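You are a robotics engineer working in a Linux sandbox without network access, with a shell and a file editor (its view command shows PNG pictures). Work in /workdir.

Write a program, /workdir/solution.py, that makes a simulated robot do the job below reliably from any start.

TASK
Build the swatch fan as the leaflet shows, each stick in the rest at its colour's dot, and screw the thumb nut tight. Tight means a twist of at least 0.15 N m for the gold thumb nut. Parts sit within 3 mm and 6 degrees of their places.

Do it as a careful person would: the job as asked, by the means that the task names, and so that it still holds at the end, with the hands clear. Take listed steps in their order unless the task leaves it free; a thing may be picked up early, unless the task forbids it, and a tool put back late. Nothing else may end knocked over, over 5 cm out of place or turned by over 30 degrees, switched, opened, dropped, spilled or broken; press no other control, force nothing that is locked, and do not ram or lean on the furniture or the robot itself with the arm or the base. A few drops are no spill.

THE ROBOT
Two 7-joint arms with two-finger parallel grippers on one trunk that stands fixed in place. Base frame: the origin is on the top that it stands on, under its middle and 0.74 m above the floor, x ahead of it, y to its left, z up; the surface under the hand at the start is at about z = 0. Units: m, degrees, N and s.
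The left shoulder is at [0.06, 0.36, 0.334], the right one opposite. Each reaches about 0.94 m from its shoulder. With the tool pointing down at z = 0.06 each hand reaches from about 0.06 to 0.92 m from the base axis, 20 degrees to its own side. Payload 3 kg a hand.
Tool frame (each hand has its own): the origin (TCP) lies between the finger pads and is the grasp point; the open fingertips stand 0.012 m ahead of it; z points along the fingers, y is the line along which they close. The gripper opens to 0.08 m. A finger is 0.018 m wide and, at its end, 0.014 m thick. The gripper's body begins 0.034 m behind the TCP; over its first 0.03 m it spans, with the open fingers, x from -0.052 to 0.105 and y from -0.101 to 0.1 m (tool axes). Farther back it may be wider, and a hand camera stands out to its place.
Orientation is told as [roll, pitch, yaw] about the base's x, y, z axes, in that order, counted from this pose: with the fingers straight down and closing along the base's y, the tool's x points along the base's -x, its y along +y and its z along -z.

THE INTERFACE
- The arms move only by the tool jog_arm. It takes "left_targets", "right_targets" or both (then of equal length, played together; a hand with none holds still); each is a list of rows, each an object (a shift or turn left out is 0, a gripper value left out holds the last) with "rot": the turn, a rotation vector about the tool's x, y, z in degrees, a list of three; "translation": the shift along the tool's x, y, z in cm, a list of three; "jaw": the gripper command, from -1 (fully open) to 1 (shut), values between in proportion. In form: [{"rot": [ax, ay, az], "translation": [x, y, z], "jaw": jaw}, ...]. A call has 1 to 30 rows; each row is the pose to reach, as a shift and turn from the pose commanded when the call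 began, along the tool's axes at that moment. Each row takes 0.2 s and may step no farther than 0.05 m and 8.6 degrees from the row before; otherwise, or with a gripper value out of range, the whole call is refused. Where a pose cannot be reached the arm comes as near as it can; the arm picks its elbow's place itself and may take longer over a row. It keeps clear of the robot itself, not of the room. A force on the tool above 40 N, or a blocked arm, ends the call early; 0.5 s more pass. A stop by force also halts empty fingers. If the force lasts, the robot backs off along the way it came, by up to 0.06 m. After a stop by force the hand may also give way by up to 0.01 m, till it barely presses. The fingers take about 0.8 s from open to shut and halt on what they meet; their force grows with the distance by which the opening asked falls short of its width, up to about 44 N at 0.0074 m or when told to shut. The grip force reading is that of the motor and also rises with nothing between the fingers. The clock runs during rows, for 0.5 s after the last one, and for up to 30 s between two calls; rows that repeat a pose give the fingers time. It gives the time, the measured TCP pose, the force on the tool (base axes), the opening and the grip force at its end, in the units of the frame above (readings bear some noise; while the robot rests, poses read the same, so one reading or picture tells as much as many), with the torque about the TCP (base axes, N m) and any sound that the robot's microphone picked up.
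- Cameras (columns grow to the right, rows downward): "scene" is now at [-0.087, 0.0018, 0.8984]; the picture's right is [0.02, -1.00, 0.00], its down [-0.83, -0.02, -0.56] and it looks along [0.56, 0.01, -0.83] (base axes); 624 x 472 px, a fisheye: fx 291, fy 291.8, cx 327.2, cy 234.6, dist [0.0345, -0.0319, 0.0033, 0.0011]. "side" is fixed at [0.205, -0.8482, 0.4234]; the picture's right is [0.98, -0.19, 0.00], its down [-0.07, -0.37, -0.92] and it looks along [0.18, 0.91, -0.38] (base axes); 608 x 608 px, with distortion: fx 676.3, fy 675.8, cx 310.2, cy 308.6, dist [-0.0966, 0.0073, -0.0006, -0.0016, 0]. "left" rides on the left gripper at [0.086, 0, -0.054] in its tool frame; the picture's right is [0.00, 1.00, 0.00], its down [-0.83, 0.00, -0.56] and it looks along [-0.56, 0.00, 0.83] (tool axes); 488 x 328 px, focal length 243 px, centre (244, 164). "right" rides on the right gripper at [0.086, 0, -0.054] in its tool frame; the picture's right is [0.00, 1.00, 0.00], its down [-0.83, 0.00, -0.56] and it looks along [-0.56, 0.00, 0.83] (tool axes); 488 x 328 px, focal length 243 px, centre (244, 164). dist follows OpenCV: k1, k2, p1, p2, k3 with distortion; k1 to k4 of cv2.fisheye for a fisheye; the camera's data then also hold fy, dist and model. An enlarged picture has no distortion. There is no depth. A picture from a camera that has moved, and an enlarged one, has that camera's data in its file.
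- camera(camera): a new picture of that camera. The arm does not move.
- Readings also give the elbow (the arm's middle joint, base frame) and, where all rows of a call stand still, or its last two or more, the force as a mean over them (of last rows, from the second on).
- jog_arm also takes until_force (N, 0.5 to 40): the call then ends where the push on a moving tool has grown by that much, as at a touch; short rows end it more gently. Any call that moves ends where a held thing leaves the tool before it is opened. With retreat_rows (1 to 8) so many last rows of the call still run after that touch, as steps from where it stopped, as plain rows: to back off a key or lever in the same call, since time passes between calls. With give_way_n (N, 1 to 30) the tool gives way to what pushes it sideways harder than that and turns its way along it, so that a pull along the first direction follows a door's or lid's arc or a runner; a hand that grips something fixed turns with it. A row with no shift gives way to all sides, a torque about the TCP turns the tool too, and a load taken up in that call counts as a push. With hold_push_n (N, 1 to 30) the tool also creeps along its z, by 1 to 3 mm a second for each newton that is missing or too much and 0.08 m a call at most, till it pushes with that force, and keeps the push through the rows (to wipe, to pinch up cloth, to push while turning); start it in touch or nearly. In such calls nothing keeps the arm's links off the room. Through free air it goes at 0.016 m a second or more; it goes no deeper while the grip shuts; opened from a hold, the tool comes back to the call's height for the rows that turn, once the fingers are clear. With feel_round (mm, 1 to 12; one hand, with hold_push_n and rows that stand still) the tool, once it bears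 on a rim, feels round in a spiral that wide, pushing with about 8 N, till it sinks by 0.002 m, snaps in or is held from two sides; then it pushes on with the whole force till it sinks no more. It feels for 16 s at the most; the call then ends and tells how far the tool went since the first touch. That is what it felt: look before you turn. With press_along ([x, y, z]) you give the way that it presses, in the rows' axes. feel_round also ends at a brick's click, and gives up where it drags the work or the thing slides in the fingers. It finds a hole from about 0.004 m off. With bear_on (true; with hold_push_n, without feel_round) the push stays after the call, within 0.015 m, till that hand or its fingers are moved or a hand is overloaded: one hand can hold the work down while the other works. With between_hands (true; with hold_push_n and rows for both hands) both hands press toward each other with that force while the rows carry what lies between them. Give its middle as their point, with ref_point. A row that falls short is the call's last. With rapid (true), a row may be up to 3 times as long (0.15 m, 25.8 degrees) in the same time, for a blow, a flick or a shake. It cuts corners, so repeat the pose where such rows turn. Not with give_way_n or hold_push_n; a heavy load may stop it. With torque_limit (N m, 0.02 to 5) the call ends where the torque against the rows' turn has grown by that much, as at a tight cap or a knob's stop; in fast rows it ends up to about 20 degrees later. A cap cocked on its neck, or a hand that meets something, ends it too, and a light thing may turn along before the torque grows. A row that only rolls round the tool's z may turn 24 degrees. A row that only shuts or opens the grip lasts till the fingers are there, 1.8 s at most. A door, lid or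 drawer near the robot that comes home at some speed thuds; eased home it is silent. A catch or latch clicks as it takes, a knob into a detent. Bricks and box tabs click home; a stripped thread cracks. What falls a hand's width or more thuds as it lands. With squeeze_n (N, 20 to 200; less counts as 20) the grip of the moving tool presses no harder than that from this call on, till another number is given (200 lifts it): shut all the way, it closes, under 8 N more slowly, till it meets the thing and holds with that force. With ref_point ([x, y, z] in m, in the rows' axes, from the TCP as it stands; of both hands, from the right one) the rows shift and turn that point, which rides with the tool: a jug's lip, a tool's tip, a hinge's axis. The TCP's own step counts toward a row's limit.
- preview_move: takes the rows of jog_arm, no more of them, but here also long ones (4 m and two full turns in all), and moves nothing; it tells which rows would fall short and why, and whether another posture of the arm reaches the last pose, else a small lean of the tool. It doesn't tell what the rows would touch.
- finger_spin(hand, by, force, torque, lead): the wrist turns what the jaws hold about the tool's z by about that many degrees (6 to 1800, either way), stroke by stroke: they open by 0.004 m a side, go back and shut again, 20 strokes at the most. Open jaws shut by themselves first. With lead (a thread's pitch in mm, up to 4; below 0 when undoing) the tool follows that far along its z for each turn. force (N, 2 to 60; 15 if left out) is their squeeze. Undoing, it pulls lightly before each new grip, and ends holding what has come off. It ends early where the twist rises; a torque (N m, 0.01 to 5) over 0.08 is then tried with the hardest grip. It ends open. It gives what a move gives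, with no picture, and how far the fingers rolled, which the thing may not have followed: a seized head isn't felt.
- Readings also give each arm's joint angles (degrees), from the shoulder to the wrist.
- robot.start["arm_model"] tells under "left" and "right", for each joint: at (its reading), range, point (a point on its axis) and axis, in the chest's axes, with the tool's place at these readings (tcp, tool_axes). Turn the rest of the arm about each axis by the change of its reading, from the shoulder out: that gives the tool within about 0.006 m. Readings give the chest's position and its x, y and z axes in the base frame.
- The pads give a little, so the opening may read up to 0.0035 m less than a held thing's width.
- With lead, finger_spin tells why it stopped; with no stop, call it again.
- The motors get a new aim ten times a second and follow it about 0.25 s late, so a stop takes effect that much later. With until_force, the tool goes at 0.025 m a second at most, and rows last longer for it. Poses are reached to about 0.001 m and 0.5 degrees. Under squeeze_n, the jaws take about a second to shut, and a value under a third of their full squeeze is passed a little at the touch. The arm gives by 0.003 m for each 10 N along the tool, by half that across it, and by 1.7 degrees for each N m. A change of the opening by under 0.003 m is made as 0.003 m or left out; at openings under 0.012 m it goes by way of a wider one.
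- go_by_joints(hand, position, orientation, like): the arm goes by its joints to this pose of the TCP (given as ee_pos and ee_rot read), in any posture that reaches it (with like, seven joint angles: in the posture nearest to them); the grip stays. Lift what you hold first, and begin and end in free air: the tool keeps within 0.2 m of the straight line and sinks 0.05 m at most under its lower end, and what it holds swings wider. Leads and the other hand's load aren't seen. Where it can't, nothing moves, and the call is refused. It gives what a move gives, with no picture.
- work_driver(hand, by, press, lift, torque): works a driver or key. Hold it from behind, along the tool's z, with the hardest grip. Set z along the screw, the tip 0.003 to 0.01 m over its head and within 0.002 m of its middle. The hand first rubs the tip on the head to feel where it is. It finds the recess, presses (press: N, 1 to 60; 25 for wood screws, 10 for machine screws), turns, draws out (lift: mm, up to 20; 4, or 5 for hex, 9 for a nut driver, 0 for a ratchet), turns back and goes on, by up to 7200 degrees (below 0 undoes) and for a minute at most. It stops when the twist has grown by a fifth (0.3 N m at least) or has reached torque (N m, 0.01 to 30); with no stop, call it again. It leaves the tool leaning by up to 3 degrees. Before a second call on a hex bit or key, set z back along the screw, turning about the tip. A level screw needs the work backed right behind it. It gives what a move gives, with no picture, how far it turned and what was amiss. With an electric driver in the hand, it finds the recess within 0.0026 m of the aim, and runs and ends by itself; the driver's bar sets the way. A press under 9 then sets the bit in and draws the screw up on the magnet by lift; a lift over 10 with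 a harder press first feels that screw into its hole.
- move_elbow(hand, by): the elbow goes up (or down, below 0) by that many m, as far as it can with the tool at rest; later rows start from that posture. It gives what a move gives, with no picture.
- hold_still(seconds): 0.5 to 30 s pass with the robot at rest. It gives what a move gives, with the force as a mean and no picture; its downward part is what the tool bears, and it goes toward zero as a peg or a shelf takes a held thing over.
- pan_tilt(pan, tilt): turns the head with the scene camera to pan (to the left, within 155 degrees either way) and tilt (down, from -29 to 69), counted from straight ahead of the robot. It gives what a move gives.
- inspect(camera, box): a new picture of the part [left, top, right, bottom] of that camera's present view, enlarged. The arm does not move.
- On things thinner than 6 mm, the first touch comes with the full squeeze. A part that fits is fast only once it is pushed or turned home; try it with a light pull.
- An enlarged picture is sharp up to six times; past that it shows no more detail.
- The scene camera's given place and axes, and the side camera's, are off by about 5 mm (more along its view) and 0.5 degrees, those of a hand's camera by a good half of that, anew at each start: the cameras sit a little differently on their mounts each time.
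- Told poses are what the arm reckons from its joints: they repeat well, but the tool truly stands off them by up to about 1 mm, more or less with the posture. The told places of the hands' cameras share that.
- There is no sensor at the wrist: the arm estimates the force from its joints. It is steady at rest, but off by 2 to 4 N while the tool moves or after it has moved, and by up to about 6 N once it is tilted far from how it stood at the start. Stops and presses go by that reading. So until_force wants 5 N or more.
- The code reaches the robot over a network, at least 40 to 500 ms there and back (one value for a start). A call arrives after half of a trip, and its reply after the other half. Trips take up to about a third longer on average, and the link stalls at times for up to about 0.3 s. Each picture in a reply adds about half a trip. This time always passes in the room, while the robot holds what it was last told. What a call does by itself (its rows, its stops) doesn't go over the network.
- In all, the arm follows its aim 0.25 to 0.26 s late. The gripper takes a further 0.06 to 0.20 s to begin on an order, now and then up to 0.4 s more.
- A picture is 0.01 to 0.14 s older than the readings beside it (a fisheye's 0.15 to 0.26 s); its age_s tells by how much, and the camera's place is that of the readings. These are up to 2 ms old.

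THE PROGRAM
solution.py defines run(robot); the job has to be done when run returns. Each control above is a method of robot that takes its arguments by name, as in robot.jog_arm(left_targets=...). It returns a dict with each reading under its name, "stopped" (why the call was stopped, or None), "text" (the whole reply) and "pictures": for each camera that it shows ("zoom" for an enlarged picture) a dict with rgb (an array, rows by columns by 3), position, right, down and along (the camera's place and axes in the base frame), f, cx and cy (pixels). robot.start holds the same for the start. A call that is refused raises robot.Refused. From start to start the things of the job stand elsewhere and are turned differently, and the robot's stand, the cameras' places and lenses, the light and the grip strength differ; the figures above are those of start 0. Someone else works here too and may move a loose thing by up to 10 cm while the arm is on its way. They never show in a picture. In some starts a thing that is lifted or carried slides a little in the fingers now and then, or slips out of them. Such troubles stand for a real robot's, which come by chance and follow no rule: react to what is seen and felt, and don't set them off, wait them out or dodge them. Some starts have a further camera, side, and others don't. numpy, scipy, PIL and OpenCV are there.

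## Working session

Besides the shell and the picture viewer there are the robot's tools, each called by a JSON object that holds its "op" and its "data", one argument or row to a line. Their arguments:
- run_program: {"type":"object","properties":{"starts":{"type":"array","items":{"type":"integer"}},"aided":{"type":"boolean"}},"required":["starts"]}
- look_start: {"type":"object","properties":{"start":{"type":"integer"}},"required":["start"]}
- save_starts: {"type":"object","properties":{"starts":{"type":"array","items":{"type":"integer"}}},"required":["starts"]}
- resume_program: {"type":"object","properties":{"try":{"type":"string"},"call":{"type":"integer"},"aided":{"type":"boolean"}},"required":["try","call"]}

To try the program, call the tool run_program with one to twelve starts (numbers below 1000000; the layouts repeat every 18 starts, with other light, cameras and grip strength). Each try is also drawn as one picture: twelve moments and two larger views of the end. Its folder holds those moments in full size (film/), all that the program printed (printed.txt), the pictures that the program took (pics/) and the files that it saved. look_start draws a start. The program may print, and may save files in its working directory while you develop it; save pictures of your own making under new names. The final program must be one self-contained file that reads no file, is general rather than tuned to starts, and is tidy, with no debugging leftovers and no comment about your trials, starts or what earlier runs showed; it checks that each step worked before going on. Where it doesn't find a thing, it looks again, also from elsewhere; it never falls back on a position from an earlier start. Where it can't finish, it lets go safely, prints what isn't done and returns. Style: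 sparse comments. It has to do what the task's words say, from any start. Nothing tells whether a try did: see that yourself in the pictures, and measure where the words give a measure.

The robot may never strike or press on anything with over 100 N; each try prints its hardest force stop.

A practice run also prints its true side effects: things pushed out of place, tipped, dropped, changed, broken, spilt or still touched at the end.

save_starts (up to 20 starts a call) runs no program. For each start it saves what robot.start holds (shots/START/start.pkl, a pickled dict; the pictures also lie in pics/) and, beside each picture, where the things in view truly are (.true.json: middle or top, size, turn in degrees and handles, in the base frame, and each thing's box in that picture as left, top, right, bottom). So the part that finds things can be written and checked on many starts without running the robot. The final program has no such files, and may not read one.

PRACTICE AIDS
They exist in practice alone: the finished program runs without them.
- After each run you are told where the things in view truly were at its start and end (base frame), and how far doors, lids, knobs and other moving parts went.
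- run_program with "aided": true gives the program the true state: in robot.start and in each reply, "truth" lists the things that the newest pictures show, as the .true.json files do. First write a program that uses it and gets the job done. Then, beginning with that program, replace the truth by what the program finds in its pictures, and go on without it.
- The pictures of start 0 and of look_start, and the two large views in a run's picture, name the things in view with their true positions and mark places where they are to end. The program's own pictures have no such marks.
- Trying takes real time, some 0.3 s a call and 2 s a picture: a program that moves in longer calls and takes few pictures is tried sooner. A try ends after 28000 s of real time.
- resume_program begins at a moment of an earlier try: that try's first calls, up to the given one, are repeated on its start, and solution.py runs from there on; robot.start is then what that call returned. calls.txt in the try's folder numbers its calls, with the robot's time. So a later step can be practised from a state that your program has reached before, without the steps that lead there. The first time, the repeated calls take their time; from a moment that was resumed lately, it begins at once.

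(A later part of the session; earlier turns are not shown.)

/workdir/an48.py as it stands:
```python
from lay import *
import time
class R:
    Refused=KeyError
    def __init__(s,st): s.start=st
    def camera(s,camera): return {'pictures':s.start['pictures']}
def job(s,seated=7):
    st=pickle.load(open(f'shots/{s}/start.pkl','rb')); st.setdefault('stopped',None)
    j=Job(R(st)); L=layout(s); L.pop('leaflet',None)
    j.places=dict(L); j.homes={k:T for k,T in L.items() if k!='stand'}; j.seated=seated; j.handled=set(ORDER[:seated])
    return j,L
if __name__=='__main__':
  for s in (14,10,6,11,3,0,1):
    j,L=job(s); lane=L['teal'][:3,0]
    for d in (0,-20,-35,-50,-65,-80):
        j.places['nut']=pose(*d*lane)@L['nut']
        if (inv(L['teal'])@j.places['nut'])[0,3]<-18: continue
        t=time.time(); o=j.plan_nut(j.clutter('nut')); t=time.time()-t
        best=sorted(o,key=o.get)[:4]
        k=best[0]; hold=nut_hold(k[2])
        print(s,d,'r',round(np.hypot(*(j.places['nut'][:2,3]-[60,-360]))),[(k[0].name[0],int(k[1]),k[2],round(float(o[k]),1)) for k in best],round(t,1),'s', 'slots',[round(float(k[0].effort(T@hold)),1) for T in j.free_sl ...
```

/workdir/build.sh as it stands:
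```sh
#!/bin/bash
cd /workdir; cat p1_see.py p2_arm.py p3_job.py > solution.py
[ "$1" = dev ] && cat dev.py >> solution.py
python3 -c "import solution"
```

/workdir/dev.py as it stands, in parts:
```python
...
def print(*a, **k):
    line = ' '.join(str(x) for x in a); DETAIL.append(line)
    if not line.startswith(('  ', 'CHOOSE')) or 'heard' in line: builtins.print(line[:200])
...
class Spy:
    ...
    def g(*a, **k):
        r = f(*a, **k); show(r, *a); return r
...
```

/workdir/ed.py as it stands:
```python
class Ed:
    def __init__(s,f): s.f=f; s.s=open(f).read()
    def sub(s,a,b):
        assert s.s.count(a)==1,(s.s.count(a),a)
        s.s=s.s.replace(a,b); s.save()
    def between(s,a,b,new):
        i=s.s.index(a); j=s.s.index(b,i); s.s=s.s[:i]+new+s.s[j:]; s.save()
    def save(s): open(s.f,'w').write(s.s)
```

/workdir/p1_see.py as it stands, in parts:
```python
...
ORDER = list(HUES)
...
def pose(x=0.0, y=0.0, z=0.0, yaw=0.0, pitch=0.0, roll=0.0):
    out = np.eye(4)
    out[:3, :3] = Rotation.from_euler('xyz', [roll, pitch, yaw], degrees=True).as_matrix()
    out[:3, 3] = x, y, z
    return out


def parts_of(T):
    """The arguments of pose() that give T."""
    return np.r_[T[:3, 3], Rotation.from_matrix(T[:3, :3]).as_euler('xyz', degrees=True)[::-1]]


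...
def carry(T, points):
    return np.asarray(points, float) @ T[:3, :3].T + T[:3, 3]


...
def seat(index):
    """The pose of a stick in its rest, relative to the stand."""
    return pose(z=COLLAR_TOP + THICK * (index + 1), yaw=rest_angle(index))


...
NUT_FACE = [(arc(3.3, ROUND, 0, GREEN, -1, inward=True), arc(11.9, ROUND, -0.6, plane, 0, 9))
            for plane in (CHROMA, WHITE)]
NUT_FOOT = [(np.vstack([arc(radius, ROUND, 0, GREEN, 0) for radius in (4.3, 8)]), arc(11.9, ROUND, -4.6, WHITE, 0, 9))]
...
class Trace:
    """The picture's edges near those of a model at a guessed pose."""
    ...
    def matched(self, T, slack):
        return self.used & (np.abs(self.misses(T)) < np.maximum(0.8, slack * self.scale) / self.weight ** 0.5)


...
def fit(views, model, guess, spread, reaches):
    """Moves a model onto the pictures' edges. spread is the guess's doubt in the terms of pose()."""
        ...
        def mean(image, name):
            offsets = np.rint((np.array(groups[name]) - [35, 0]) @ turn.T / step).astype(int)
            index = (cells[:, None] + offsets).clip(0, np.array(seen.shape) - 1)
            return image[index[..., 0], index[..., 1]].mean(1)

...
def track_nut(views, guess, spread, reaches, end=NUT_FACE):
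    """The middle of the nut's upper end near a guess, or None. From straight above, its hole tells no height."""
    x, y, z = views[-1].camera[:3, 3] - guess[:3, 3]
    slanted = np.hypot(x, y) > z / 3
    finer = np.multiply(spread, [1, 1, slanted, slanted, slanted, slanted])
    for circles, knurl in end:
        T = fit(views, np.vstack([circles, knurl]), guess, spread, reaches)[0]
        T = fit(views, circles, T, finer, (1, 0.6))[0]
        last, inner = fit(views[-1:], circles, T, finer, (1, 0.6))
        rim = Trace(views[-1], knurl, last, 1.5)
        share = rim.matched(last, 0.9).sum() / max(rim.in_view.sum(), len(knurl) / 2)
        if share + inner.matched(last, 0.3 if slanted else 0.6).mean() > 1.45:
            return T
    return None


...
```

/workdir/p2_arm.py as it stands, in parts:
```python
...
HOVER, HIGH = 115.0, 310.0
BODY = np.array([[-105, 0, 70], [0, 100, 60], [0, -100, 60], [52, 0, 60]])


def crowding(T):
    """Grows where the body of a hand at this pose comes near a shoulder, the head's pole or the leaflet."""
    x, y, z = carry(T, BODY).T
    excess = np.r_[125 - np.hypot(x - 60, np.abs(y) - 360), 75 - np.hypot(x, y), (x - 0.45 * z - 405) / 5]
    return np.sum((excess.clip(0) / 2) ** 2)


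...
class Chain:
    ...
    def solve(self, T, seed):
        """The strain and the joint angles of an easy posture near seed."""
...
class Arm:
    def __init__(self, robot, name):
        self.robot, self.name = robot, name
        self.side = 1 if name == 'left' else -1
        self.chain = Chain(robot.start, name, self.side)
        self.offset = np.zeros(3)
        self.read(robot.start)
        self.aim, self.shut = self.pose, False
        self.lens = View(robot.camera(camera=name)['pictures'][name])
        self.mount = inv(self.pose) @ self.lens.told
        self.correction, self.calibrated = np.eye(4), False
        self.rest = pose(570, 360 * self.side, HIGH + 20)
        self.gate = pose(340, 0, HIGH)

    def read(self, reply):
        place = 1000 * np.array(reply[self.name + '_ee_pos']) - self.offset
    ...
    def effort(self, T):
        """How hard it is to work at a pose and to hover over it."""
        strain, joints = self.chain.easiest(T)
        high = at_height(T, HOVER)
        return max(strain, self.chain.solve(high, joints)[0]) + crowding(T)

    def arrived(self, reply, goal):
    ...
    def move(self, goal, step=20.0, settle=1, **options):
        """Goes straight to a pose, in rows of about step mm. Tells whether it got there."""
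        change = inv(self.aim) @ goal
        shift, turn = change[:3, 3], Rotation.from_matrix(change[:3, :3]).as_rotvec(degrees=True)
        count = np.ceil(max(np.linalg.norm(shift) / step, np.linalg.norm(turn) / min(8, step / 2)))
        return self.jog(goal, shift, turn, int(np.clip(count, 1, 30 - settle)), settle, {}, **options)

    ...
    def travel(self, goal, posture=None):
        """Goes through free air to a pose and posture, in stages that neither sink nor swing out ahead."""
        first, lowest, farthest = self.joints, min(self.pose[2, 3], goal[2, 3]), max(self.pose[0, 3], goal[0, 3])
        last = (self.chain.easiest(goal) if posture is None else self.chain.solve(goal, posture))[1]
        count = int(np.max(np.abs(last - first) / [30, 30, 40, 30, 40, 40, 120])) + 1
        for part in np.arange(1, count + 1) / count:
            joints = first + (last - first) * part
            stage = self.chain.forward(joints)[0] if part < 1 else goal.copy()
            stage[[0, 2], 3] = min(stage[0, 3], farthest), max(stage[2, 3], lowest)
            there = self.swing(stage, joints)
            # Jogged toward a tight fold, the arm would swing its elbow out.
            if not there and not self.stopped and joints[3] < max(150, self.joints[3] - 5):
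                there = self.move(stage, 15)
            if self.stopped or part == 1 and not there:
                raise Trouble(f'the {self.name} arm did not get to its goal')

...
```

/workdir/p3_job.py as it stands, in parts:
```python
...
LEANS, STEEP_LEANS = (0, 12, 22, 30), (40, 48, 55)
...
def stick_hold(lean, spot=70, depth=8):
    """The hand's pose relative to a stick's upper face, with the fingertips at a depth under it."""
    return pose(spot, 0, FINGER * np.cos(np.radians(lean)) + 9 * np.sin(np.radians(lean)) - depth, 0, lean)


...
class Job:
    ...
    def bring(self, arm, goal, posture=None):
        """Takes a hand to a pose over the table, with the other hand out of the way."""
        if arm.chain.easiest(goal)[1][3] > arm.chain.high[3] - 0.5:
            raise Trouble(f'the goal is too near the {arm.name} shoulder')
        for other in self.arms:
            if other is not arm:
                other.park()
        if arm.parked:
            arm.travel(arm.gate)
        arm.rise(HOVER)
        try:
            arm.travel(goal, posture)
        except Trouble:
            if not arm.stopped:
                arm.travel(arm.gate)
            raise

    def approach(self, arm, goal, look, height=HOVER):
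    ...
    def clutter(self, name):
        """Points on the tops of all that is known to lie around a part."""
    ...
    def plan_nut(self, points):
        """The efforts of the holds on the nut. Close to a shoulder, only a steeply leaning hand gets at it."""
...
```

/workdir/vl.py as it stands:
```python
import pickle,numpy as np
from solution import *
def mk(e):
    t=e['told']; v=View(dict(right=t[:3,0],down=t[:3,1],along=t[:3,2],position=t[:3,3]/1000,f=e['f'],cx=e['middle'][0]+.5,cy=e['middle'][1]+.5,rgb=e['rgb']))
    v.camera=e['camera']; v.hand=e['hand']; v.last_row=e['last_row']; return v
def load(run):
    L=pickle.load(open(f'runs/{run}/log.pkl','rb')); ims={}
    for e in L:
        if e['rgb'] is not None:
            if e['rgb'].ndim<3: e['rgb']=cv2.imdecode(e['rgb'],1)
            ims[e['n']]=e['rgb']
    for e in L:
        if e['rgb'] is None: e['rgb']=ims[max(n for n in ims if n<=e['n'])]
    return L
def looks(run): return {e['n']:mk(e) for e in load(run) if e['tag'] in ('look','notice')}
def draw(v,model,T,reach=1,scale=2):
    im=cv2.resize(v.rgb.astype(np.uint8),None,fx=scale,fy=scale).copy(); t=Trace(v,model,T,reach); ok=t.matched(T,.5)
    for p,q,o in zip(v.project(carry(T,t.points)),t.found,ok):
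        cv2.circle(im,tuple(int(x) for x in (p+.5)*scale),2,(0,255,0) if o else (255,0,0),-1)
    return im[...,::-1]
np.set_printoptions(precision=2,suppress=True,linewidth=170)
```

```bash
cd /workdir && sed -n '/CHOOSE nut /,$p' runs/052_start140/detail.txt | grep -v "twist\|  stand\|notice" | sed 's/go_by_joints REFUSED.*/REF/; s/ {.*//' | cut -c1-190 | sed -n '92,125p'; echo; grep -ac "SHORT" runs/04[037]*/detail.txt runs/05[12]*/detail.txt | grep -v ":0"; grep -ah "SHORT" runs/040*/detail.txt runs/051*/detail.txt runs/052_start14[1-7]/detail.txt | cut -c1-190 | head -20
```

```text
  # SHORT 796 left [ 191.01 -323.22  150.98 -174.8     9.31   -4.9 ] [ 242.64 -376.83  119.8   153.2     0.4    -0.2 ] [  38.8   79.9   74.5   65.2  -74.6   80.6 -105.5]
  # 797 REF
  # SHORT 798 left [ 234.96 -229.29  179.12 -125.47   18.45    2.91] [ 242.64 -376.83  119.8   153.2     0.4    -0.2 ] [  38.8   79.9   74.5   65.2  -74.6   80.6 -105.5]
nut: the left arm did not get to its goal
CHOOSE nut right -10.0/48
   nut 810 [ 243.98 -375.95   23.04] in hand [ 67.37   6.65 -62.02] 
   nut 812 [ 243.99 -376.01   23.34] in hand [  3.85  -0.01 -33.01] 
nut: the nut is not where it was
CHOOSE nut right 10.0/48
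   nut 831 [ 243.91 -375.68   23.47] in hand [ 67.76   5.72 -60.9 ] 
   nut 833 [ 243.97 -375.76   23.74] in hand [  4.06  -0.36 -33.38] 
   nut 835 [ 243.6 -376.2   22.9] in hand [ 4.53 -0.11 -9.43] 
   pinch 837 23.8 27.7
CHOOSE nut place 1
  # 841 jog_arm right 1754.3 [0.2352, -0.2505, 0.0327] [-0.1, 48.0, 4.3]  F [0.3, -1.9, 1.0] 0.0238 27.7 stopped in row 16 (right hand): the force on the tool changed by as much as was asked
put back 843
   strokes left 2.0 (np.float64(-21.896835483778744), 200)
   strokes right 2.1 (np.float64(217.28417165820048), 200)
CHOOSE strokes right
   nut on post 854 None
CHOOSE nut left 0/0
  # 863 REF
   nut 866 [ 231.   -250.7    20.27] in hand [ -1.22  -1.   -94.54] 
   nut 868 [ 230.23 -250.67   21.61] in hand [ -0.15   0.03 -24.49] 
   nut 870 [ 230.17 -250.33   21.5 ] in hand [ 0.14 -0.07 -1.08] 
   pinch 872 24.1 28.2
TEST DROP nut call 876 0.98 [222. -43. 114.  -0.]
nut: let go for the test
Not done: the nut is not in place, nor what comes after it.
END t 1844.1 calls 882

runs/040_start114/detail.txt:3
runs/043_start118/detail.txt:1
runs/043_start122/detail.txt:17
runs/047_start122/detail.txt:2
runs/052_start140/detail.txt:36
runs/052_start141/detail.txt:1
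runs/052_start143/detail.txt:2
runs/052_start144/detail.txt:4
runs/052_start146/detail.txt:2
  # SHORT 279 left [ 201.23 -209.45  114.8   -53.6    14.08    5.22] [ 196.17 -196.38  115.    -55.8    15.5     5.  ] [ 53.   32.4  25.  107.9 -14.3  59.7  29.1]
  # SHORT 281 left [ 263. -329.  115.  -30.    0.    0.] [ 196.37 -196.18  115.1   -55.8    15.5     5.  ] [ 53.   32.3  25.  108.  -14.3  59.6  29. ]
  # SHORT 298 left [ 174.72 -239.3   130.05 -179.17    4.64   -4.63] [ 190.37 -254.78  127.   -179.4     3.8    -3.7 ] [ 39.   40.8  44.9 104.7 -40.4  54.7 -75.4]
  # SHORT 399 right [ 323.28  259.85   33.6  -175.3    -0.1     0.2 ] [ 322.63  259.38   28.5  -175.3    -0.1     0.2 ] [  64.1   46.7    3.2   95.9   -3.8   37.6 -115.3]
  # SHORT 635 left [ 201.98 -119.92   30.6   -81.      0.1    -0.1 ] [ 201.97 -119.18   23.1   -81.      0.1    -0.1 ] [ 71.   28.2   2.1 134.9  -2.9  17.2  -5.4]
  # SHORT 1223 left [ 134.36  -96.23  115.   -115.59   22.18    0.  ] [ 145.77  -93.68  124.7  -109.7    21.3     1.4 ] [ 64.   15.6  18.6 130.8 -19.2  54.8 -13.2]
  # SHORT 359 left [ 170.64 -114.23   30.1   -60.      0.      0.1 ] [ 169.92 -113.76   16.5   -60.      0.      0.1 ] [ 75.8  28.2   0.9 137.1  -1.8  14.8  18.3]
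  # SHORT 378 left [ 155.79 -103.73   30.    112.9     0.     -0.1 ] [ 156.42 -103.66   13.    113.      0.1    -0.  ] [  75.    27.7    2.4  139.4   -5.    12.9 -165. ]
  # SHORT 417 left [ 156.18 -105.11   29.9  -157.2    -0.1    -0.1 ] [ 157.92 -104.46   12.9  -157.      0.      0.1 ] [ 77.9  27.7   0.2 139.2  -0.2  12.9 -78.7]
  # SHORT 605 left [174.49 -87.    29.9  111.7    0.    -0.2 ] [173.62 -86.86  22.7  111.7    0.    -0.1 ] [  75.7   24.9    0.   142.2   -0.6   12.9 -172. ]
  # SHORT 392 right [352.07 275.98  34.   -11.9   -0.2   -0.  ] [352.63 275.41  29.8  -11.8   -0.1    0.  ] [65.5 50.5 -0.2 88.3  0.1 41.2 77.1]
  # SHORT 624 left [ 186.68 -159.01   33.3   140.4     0.2    -0.1 ] [ 187.46 -158.88   18.    140.4     0.1    -0.1 ] [  73.3   32.2    2.4  127.8   -4.1   20.  -140.4]
```

```bash
cd /workdir && ./build.sh && cat > an57.py <<'EOF'
from vl import *
V=looks('052_start140'); ns=[n for n in sorted(V) if 808<n<837 and V[n].f>900 and V[n].hand is not None]; print(ns)
ims=[]
for n in ns:
    v=V[n]; g=pose(243.9,-376,23); s=v.camera[:3,3]-g[:3,3]
    for c,k in NUT_FACE:
        T=fit([v],np.vstack([c,k]),g,(6,6,9,0,0,0),(6,4,2))[0]; last,inner=fit([v],c,T,(6,6,0,0,0,0),(1,.6)); rim=Trace(v,k,last,1.5)
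        print(n,round(np.hypot(*s[:2])/s[2],2),T[:3,3],last[:3,3],round(rim.matched(last,.9).mean(),2),round(inner.matched(last,.6).mean(),2))
    im=draw(v,np.vstack(NUT_FACE[0]),g,1,1).copy(); cv2.putText(im,str(n),(5,20),0,.6,(0,255,255),2); ims.append(im)
cv2.imwrite('a.png',np.vstack([np.hstack(ims[i:i+3]) for i in range(0,6,3)]))
EOF
python3 an57.py
```

```text
[810, 812, 814, 831, 833, 835]
810 0.12 [ 243.94 -375.95   23.06] [ 243.98 -375.95   23.06] 1.0 0.49
810 0.12 [ 244.66 -376.08   15.23] [ 244.77 -375.89   15.23] 1.0 0.53
812 0.01 [ 243.77 -375.9    22.91] [ 244.02 -376.05   22.91] 1.0 0.67
812 0.01 [ 243.71 -375.93   20.91] [ 243.92 -376.07   20.91] 1.0 0.78
814 0.19 [ 243.59 -376.15   22.79] [ 243.59 -376.15   22.79] 1.0 0.4
814 0.19 [ 244.06 -376.24   18.66] [ 244.18 -376.3    18.66] 1.0 0.44
831 0.13 [ 243.86 -375.69   23.49] [ 243.91 -375.68   23.49] 1.0 0.47
831 0.13 [ 245.13 -375.26   11.36] [ 245.11 -375.23   11.36] 0.96 0.53
833 0.02 [ 243.71 -375.84   23.15] [ 243.93 -375.99   23.15] 1.0 0.64
833 0.02 [ 243.58 -375.98   18.89] [ 243.45 -375.53   18.89] 0.91 1.0
835 0.19 [ 243.6  -376.17   22.9 ] [ 243.6 -376.2   22.9] 1.0 0.53
835 0.19 [ 244.49 -376.06   17.22] [ 244.43 -376.1    17.22] 1.0 0.49
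```

View /workdir/a.png

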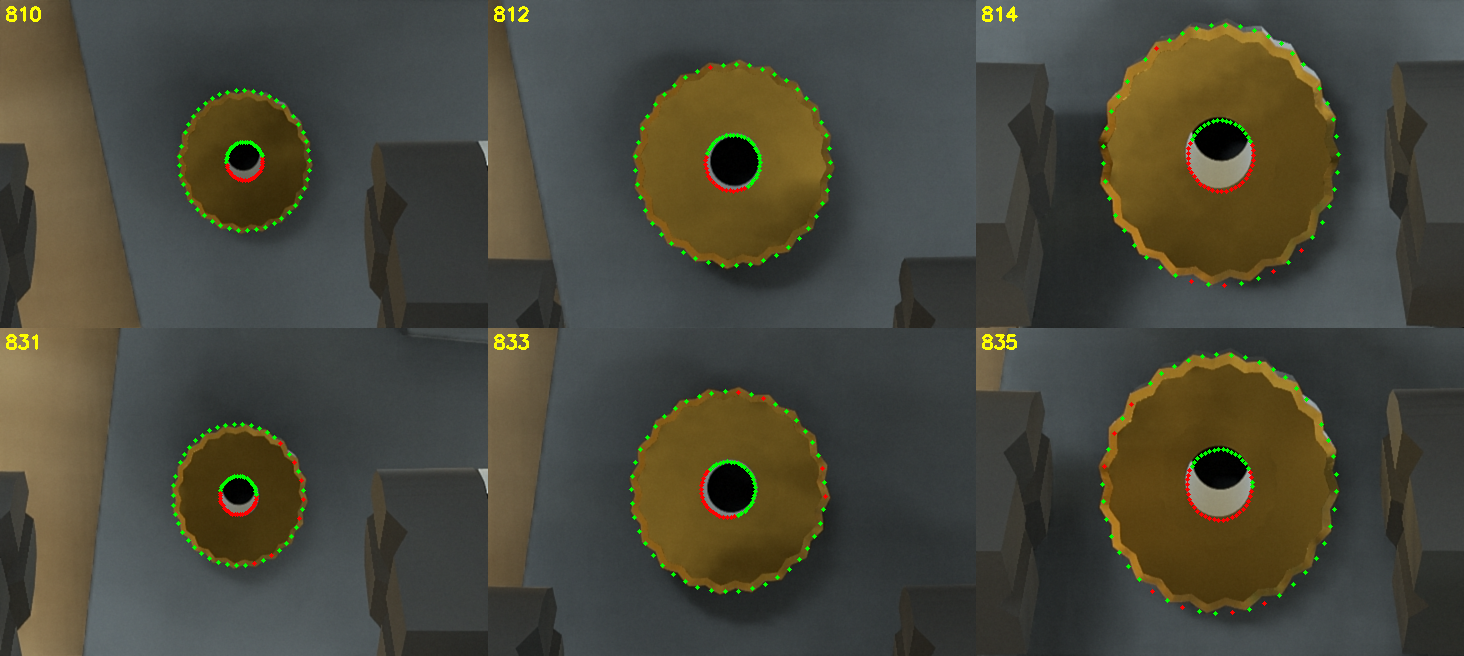

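```bash
cd /workdir && cat > an58.py <<'EOF'
from vl import *
for run,lo,hi,g in (('052_start140',808,837,pose(243.9,-376,23)),('049_start122',70,233,pose(193.3,-370.8,22)),('051_start135',331,337,pose(219.4,-40.4,28))):
  V=looks(run)
  for n in [n for n in sorted(V) if lo<n<hi and V[n].f>900 and V[n].hand is not None]:
    v=V[n]; s=v.camera[:3,3]-g[:3,3]; row=[]
    for c,k in NUT_FACE+NUT_FOOT:
        T=fit([v],np.vstack([c,k]),g,(6,6,9,0,0,0),(6,4,2))[0]; last,inner=fit([v],c,T,(6,6,0,0,0,0),(1,.6)); rim=Trace(v,k,last,1.5)
        row.append('z %.1f %.2f+%.2f/%.2f'%(T[2,3],rim.matched(last,.9).mean(),inner.matched(last,.3).mean(),inner.matched(last,.6).mean()))
    print(n,round(np.hypot(*s[:2])/s[2],2),' | '.join(row))
EOF
python3 an58.py
```

```text
810 0.12 z 23.1 1.00+0.42/0.49 | z 15.2 1.00+0.44/0.53 | z 17.0 0.93+0.13/0.18
812 0.01 z 22.9 1.00+0.44/0.67 | z 20.9 1.00+0.49/0.78 | z 24.7 0.53+0.13/0.16
814 0.19 z 22.8 1.00+0.36/0.40 | z 18.7 1.00+0.40/0.44 | z 20.0 0.91+0.13/0.21
831 0.13 z 23.5 1.00+0.40/0.47 | z 11.4 0.96+0.47/0.53 | z 35.1 0.18+0.18/0.31
833 0.02 z 23.2 1.00+0.42/0.64 | z 18.9 0.91+0.53/1.00 | z 22.6 0.67+0.13/0.18
835 0.19 z 22.9 1.00+0.47/0.53 | z 17.2 1.00+0.47/0.49 | z 18.2 0.93+0.14/0.19
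72 0.05 z 23.7 1.00+0.80/0.89 | z 12.3 0.98+0.64/1.00 | z 14.9 0.71+0.20/0.29
78 0.06 z 23.8 1.00+0.84/0.96 | z 9.3 1.00+0.62/0.87 | z 13.9 0.84+0.17/0.23
136 0.05 z 23.5 1.00+0.78/0.91 | z 11.8 0.96+0.69/1.00 | z 15.4 0.87+0.14/0.16
142 0.06 z 23.7 1.00+0.80/0.89 | z 8.5 0.98+0.62/0.89 | z 10.6 0.84+0.14/0.21
199 0.05 z 23.7 1.00+0.76/0.91 | z 13.3 0.98+0.62/0.93 | z 17.0 0.78+0.22/0.28
205 0.01 z 23.6 1.00+0.69/1.00 | z 12.8 1.00+1.00/1.00 | z 15.5 0.82+0.16/0.23
207 0.18 z 22.1 1.00+0.98/1.00 | z 21.5 1.00+0.98/1.00 | z 22.5 1.00+0.13/0.21
209 0.01 z 21.5 1.00+0.51/0.67 | z 17.4 1.00+0.56/1.00 | z 20.9 0.76+0.20/0.28
214 0.01 z 23.4 1.00+0.64/1.00 | z 14.0 1.00+1.00/1.00 | z 18.4 0.84+0.18/0.22
216 0.19 z 22.3 1.00+1.00/1.00 | z 21.3 1.00+1.00/1.00 | z 23.7 0.98+0.19/0.26
218 0.01 z 22.1 0.96+0.91/1.00 | z 20.2 1.00+0.91/1.00 | z 23.2 0.87+0.23/0.33
223 0.06 z 23.6 1.00+0.87/0.93 | z 12.3 0.96+0.58/0.73 | z 14.4 0.87+0.14/0.21
225 0.06 z 22.6 1.00+0.84/0.98 | z 20.4 1.00+0.87/0.98 | z 22.8 0.87+0.13/0.24
230 0.07 z 23.7 1.00+0.84/0.93 | z 11.1 0.98+0.60/0.78 | z 12.7 0.87+0.14/0.20
232 0.05 z 22.7 1.00+0.98/1.00 | z 21.1 0.98+1.00/1.00 | z 23.1 0.78+0.17/0.27
332 0.07 z 29.9 0.98+1.00/1.00 | z 26.9 0.96+1.00/1.00 | z 26.7 0.89+0.12/0.17
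334 0.15 z 27.5 0.96+1.00/1.00 | z 22.5 0.96+1.00/1.00 | z 21.2 0.91+0.13/0.19
336 0.01 z 27.4 0.93+1.00/1.00 | z 22.7 0.91+1.00/1.00 | z 25.6 0.91+0.13/0.18
```

```bash
cd /workdir && python3 - <<'EOF'
from ed import Ed
e=Ed('p1_see.py')
e.sub("inner.matched(last, 0.3 if slanted else 0.6).mean() > 1.45:","inner.matched(last, 0.3).mean() > (1.45 if slanted else 1.25):")
e=Ed('p2_arm.py')
e.sub('''BODY = np.array([[-105, 0, 70], [0, 100, 60], [0, -100, 60], [52, 0, 60]])
''','''BODY = np.array([[-105, 0, 70], [0, 100, 60], [0, -100, 60], [52, 0, 60]])
WRIST = np.array([0, 0, 210])
''')
e.sub('''    """Grows where the body of a hand at this pose comes near a shoulder, the head's pole or the leaflet."""
    x, y, z = carry(T, BODY).T
    excess = np.r_[125 - np.hypot(x - 60, np.abs(y) - 360), 75 - np.hypot(x, y), (x - 0.45 * z - 405) / 5]
''','''    """Grows where a hand at this pose, or its wrist, comes near a shoulder, the head's pole or the leaflet."""
    x, y, z = carry(T, np.vstack([BODY, WRIST])).T
    shoulder = np.hypot(x - 60, np.abs(y) - 360)
    excess = np.r_[125 - shoulder, (200 - shoulder[-1]) / 2, 75 - np.hypot(x, y), (x - 0.45 * z - 405) / 5]
''')
e.sub('''        self.gate = pose(340, 0, HIGH)
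''','''        self.gate = pose(340, 0, HIGH)
        self.unreached = []
''')
e.sub('''        return max(strain, self.chain.solve(high, joints)[0]) + crowding(T)
''','''        balks = sum(np.linalg.norm(carry(high, WRIST) - carry(goal, WRIST)) < 25 for goal in self.unreached)
        return max(strain, self.chain.solve(high, joints)[0]) + crowding(T) + 5 * balks
''')
e.sub('''        first, lowest, farthest = self.joints, min(self.pose[2, 3], goal[2, 3]), max(self.pose[0, 3], goal[0, 3])
''','''        first, begin, end = self.joints, parts_of(self.pose), parts_of(goal)
''')
e.sub('''            stage[[0, 2], 3] = min(stage[0, 3], farthest), max(stage[2, 3], lowest)
''','''            stage[[0, 2], 3] = min(stage[0, 3], max(begin[0], end[0])), max(stage[2, 3], min(begin[2], end[2]))
''')
e.sub('''                there = self.move(stage, 15)
            if self.stopped or part == 1 and not there:
''','''                x, y, z, _, pitch, roll = begin + (end - begin) * part
                there = self.move(pose(x, y, z, parts_of(stage)[3], pitch, roll), 15)
            if self.stopped or part == 1 and not there:
''')
e=Ed('p3_job.py')
e.sub('''            if not arm.stopped:
                arm.travel(arm.gate)
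''','''            if not arm.stopped:
                arm.unreached.append(goal)
                arm.travel(arm.gate)
''')
EOF
./build.sh; cat > an59.py <<'EOF'
from an48 import *
from multiprocessing import Pool
def one(s):
    j,L=job(s); o=j.plan_nut(j.clutter('nut')); best=sorted(o,key=o.get)[:2]
    st=[]
    for i,c in enumerate(ORDER):
        e={(a.name[0],l):a.effort(L[c]@stick_hold(l))+a.effort(L['stand']@seat(i)@stick_hold(l))+l/40 for a in j.arms for l in LEANS}
        k=min(e,key=e.get); st.append(f'{k[0]}{k[1]}:{e[k]:.0f}')
    return s,round(np.hypot(*(j.places['nut'][:2,3]-[60,-360]))),[(k[0].name[0],int(k[1]),k[2],round(float(o[k]),1)) for k in best],' '.join(st)
if __name__=='__main__':
    with Pool(2) as p:
        for r in p.imap(one,range(18)): print(*r)
EOF
python3 an59.py
```

```text
0 231 [('l', 330, 0, 0.0), ('l', 270, 0, 0.0)] r0:0 r30:1 l0:0 r0:0 r0:0 l0:0 l12:0
1 247 [('l', 120, 0, 0.0), ('l', 300, 0, 0.0)] r0:0 r22:1 r30:1 r0:0 r0:0 l0:0 r0:0
2 245 [('l', 210, 0, 0.0), ('l', 150, 0, 0.0)] r0:0 l0:0 l0:0 l30:1 l12:1 l0:0 r0:0
3 216 [('l', 130, 0, 0.0), ('l', 160, 0, 0.0)] r0:0 l12:1 l0:0 r0:0 r0:0 l0:0 l22:1
4 241 [('l', 240, 0, 0.0), ('l', 0, 0, 0.0)] r0:0 r30:1 l0:0 r0:0 r0:0 l0:0 l30:1
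5 276 [('l', 180, 0, 4.2), ('l', 300, 0, 4.2)] r0:0 r12:1 l12:1 l22:1 r0:0 l0:0 l22:1
6 208 [('l', 150, 0, 0.1), ('l', 180, 0, 0.1)] r0:0 r30:1 l0:0 r22:1 r0:1 l0:0 l30:4
7 281 [('l', 0, 0, 0.1), ('l', 120, 0, 0.1)] l30:1 l0:0 l0:1 l30:5 r0:0 r0:0 r0:3
8 211 [('l', 240, 0, 0.0), ('l', 210, 0, 0.0)] r0:0 r22:1 l0:0 r0:0 r0:0 l0:0 l30:1
9 210 [('l', 330, 0, 0.0), ('l', 240, 0, 0.0)] r0:0 r30:2 r30:2 r0:0 r0:0 l0:0 r0:0
10 174 [('r', -10, 48, 9.2), ('r', -10, 40, 9.7)] r0:1 l0:0 l0:0 r12:0 r0:0 r30:1 r0:0
11 207 [('l', 210, 0, 0.0), ('l', 130, 0, 0.0)] r0:0 r30:1 l0:0 r0:0 r0:0 l0:0 l30:1
12 212 [('l', 240, 0, 0.0), ('l', 150, 0, 0.0)] r0:0 r30:1 l0:0 r0:0 r0:0 l0:0 l22:1
13 265 [('l', 240, 0, 0.0), ('l', 330, 0, 0.0)] r0:0 r22:1 l0:0 r0:0 r0:0 l0:0 l22:1
14 185 [('r', 0, 48, 6.0), ('r', -20, 48, 6.1)] r0:0 l22:2 l22:1 r12:1 r0:0 l0:0 l30:3
15 204 [('l', 180, 0, 0.0), ('l', 240, 0, 0.0)] r0:0 r30:2 l0:0 r22:1 r0:0 l0:0 l30:6
16 232 [('l', 150, 0, 0.0), ('l', 330, 0, 0.0)] r0:0 l0:0 l0:0 l22:1 l0:0 l0:0 r0:0
17 223 [('l', 270, 0, 1.5), ('l', 120, 0, 1.5)] r0:0 l0:0 l0:0 l22:1 l22:1 l0:0 r0:0
```

```bash
cd /workdir && ls -la && wc -l p1_see.py p2_arm.py p3_job.py solution.py && cat build.sh
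```

```text
total 153428
drwxr-xr-x   6 agent agent      4096 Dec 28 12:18 .
drwxr-xr-x  22 root  root       4096 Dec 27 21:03 ..
-rw-r--r--   1 agent agent   1034997 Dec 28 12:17 a.png
-rw-r--r--   1 agent agent      1076 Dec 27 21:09 an1.py
-rw-r--r--   1 agent agent       567 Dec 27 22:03 an10.py
-rw-r--r--   1 agent agent      1369 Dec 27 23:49 an11.py
-rw-r--r--   1 agent agent       704 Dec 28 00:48 an12.py
-rw-r--r--   1 agent agent       659 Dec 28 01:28 an13.py
-rw-r--r--   1 agent agent       437 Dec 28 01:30 an14.py
-rw-r--r--   1 agent agent       644 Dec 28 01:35 an15.py
-rw-r--r--   1 agent agent       648 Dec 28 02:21 an16.py
-rw-r--r--   1 agent agent       901 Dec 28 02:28 an17.py
-rw-r--r--   1 agent agent       571 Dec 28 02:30 an18.py
-rw-r--r--   1 agent agent       367 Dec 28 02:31 an19.py
-rw-r--r--   1 agent agent      1073 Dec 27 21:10 an2.py
-rw-r--r--   1 agent agent       561 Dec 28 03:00 an20.py
-rw-r--r--   1 agent agent       374 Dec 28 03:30 an21.py
-rw-r--r--   1 agent agent       619 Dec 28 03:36 an22.py
-rw-r--r--   1 agent agent       552 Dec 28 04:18 an23.py
-rw-r--r--   1 agent agent       630 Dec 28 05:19 an24.py
-rw-r--r--   1 agent agent      1102 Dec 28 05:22 an25.py
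-rw-r--r--   1 agent agent       279 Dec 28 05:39 an26.py
-rw-r--r--   1 agent agent       743 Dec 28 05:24 an27.py
-rw-r--r--   1 agent agent       970 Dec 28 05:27 an28.py
-rw-r--r--   1 agent agent      8937 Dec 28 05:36 an28.txt
-rw-r--r--   1 agent agent       636 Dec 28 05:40 an29.py
-rw-r--r--   1 agent agent      3601 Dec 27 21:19 an3.py
-rw-r--r--   1 agent agent       426 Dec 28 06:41 an30.py
-rw-r--r--   1 agent agent       945 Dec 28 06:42 an31.py
-rw-r--r--   1 agent agent      1516 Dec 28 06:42 an32.py
-rw-r--r--   1 agent agent       772 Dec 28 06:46 an33.py
-rw-r--r--   1 agent agent       461 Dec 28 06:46 an34.py
-rw-r--r--   1 agent agent      1113 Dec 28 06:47 an35.py
-rw-r--r--   1 agent agent      1813 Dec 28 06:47 an36.py
-rw-r--r--   1 agent agent       958 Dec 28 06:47 an37.py
-rw-r--r--   1 agent agent       818 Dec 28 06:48 an38.py
-rw-r--r--   1 agent agent      1271 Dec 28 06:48 an39.py
-rw-r--r--   1 agent agent       725 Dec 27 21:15 an4.py
-rw-r--r--   1 agent agent       572 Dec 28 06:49 an40.py
-rw-r--r--   1 agent agent      1067 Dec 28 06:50 an41.py
-rw-r--r--   1 agent agent      1113 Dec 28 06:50 an42.py
-rw-r--r--   1 agent agent       533 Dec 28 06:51 an43.py
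-rw-r--r--   1 agent agent      1153 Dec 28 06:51 an44.py
-rw-r--r--   1 agent agent      1294 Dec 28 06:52 an45.py
-rw-r--r--   1 agent agent       752 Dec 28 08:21 an46.py
-rw-r--r--   1 agent agent       500 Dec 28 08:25 an47.py
-rw-r--r--   1 agent agent      1096 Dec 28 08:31 an48.py
-rw-r--r--   1 agent agent       608 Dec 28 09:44 an49.py
-rw-r--r--   1 agent agent      1142 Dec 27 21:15 an5.py
-rw-r--r--   1 agent agent       638 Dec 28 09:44 an50.py
-rw-r--r--   1 agent agent       507 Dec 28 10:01 an51.py
-rw-r--r--   1 agent agent       571 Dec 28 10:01 an52.py
-rw-r--r--   1 agent agent       312 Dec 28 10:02 an53.py
-rw-r--r--   1 agent agent       640 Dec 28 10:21 an54.py
-rw-r--r--   1 agent agent       806 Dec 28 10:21 an55.py
-rw-r--r--   1 agent agent       524 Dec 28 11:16 an56.py
-rw-r--r--   1 agent agent       710 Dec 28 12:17 an57.py
-rw-r--r--   1 agent agent       692 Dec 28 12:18 an58.py
-rw-r--r--   1 agent agent       627 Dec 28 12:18 an59.py
-rw-r--r--   1 agent agent      1851 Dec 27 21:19 an6.py
-rw-r--r--   1 agent agent       803 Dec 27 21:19 an7.py
-rw-r--r--   1 agent agent      1267 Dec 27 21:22 an8.py
-rw-r--r--   1 agent agent      1004 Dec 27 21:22 an9.py
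-rw-r--r--   1 agent agent   2789066 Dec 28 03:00 b.png
-rw-r--r--   1 agent agent       750 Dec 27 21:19 ba.pkl
-rw-r--r--   1 agent agent      5067 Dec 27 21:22 ba2.pkl
-rwxr-xr-x   1 agent agent       452 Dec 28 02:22 brief.sh
-rwxr-xr-x   1 agent agent       146 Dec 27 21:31 build.sh
-rwxr-xr-x   1 agent agent       271 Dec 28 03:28 det.sh
-rw-r--r--   1 agent agent      6500 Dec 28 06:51 dev.py
-rw-r--r--   1 agent agent      1507 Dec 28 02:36 drops.py
-rw-r--r--   1 agent agent    100627 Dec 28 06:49 e.pkl
-rw-r--r--   1 agent agent      2938 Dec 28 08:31 e.py
-rw-r--r--   1 agent agent       312 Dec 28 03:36 ed.py
-rw-r--r--   1 agent agent      2070 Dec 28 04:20 ed1.py
-rw-r--r--   1 agent agent       500 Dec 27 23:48 errs.py
-rw-r--r--   1 agent agent      1575 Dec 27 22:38 exp1.py
-rw-r--r--   1 agent agent      1064 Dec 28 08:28 exp2.py
-rw-r--r--   1 agent agent      3147 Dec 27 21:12 kin.py
-rw-r--r--   1 agent agent      2088 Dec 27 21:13 kin_core.py
-rw-r--r--   1 agent agent       817 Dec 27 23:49 lay.py
-rw-r--r--   1 agent agent      1532 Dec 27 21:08 lib0.py
-rw-r--r--   1 agent agent   4073632 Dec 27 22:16 m0.png
-rw-r--r--   1 agent agent   1225870 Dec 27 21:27 m1.png
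-rw-r--r--   1 agent agent   2134543 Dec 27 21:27 m2.png
-rw-r--r--   1 agent agent       579 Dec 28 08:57 mknut.py
-rw-r--r--   1 agent agent      1662 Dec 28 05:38 mkresume.py
-rw-r--r--   1 agent agent       536 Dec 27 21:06 mont.py
-rw-r--r--   1 agent agent    111734 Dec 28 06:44 nutdiag.pkl
-rw-r--r--   1 agent agent       713 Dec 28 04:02 nutdrops.py
-rw-r--r--   1 agent agent 144441233 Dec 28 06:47 nutviews.pkl
-rw-r--r--   1 agent agent     21115 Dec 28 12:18 p1_see.py
-rw-r--r--   1 agent agent     18426 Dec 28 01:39 p1_v21.bak
-rw-r--r--   1 agent agent     18652 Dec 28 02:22 p1_v23.bak
-rw-r--r--   1 agent agent     20122 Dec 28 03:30 p1_v29.bak
-rw-r--r--   1 agent agent     20122 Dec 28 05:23 p1_v35.bak
-rw-r--r--   1 agent agent     20462 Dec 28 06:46 p1_v40.bak
-rw-r--r--   1 agent agent     20840 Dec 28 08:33 p1_v46.bak
-rw-r--r--   1 agent agent     21112 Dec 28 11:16 p1_v51.bak
-rw-r--r--   1 agent agent     10289 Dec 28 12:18 p2_arm.py
-rw-r--r--   1 agent agent      8783 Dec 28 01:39 p2_v21.bak
-rw-r--r--   1 agent agent      9093 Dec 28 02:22 p2_v23.bak
-rw-r--r--   1 agent agent      9765 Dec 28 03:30 p2_v29.bak
-rw-r--r--   1 agent agent      9765 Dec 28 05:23 p2_v35.bak
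-rw-r--r--   1 agent agent      9934 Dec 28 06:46 p2_v40.bak
-rw-r--r--   1 agent agent      9934 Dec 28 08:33 p2_v46.bak
-rw-r--r--   1 agent agent      9934 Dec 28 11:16 p2_v51.bak
-rw-r--r--   1 agent agent     39012 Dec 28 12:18 p3_job.py
-rw-r--r--   1 agent agent      9040 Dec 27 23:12 p3_proto.py
-rw-r--r--   1 agent agent     20686 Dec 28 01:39 p3_v21.bak
-rw-r--r--   1 agent agent     22145 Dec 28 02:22 p3_v23.bak
-rw-r--r--   1 agent agent     31606 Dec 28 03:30 p3_v29.bak
-rw-r--r--   1 agent agent     35581 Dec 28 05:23 p3_v35.bak
-rw-r--r--   1 agent agent     37223 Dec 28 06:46 p3_v40.bak
-rw-r--r--   1 agent agent     38846 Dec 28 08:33 p3_v46.bak
-rw-r--r--   1 agent agent     38969 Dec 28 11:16 p3_v51.bak
drwxr-xr-x   2 agent agent      4096 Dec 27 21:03 pics
drwxr-xr-x 122 agent agent      4096 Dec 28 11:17 runs
-rw-r--r--   1 agent agent       738 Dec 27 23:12 sheet.py
drwxr-xr-x  20 agent agent      4096 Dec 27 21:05 shots
-rw-r--r--   1 agent agent     70416 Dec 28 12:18 solution.py
-rw-r--r--   1 agent agent     67619 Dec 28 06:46 solution_v40.bak
-rw-r--r--   1 agent agent     70015 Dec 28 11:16 solution_v51.bak
drwxr-xr-x   3 agent agent      4096 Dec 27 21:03 start0
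-rw-r--r--   1 agent agent       860 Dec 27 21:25 t1.py
-rw-r--r--   1 agent agent       638 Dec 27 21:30 t2.py
-rw-r--r--   1 agent agent      1112 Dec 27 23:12 vl.py
   447 p1_see.py
   204 p2_arm.py
   831 p3_job.py
  1482 solution.py
  2964 total
#!/bin/bash
cd /workdir; cat p1_see.py p2_arm.py p3_job.py > solution.py
[ "$1" = dev ] && cat dev.py >> solution.py
python3 -c "import solution"
```

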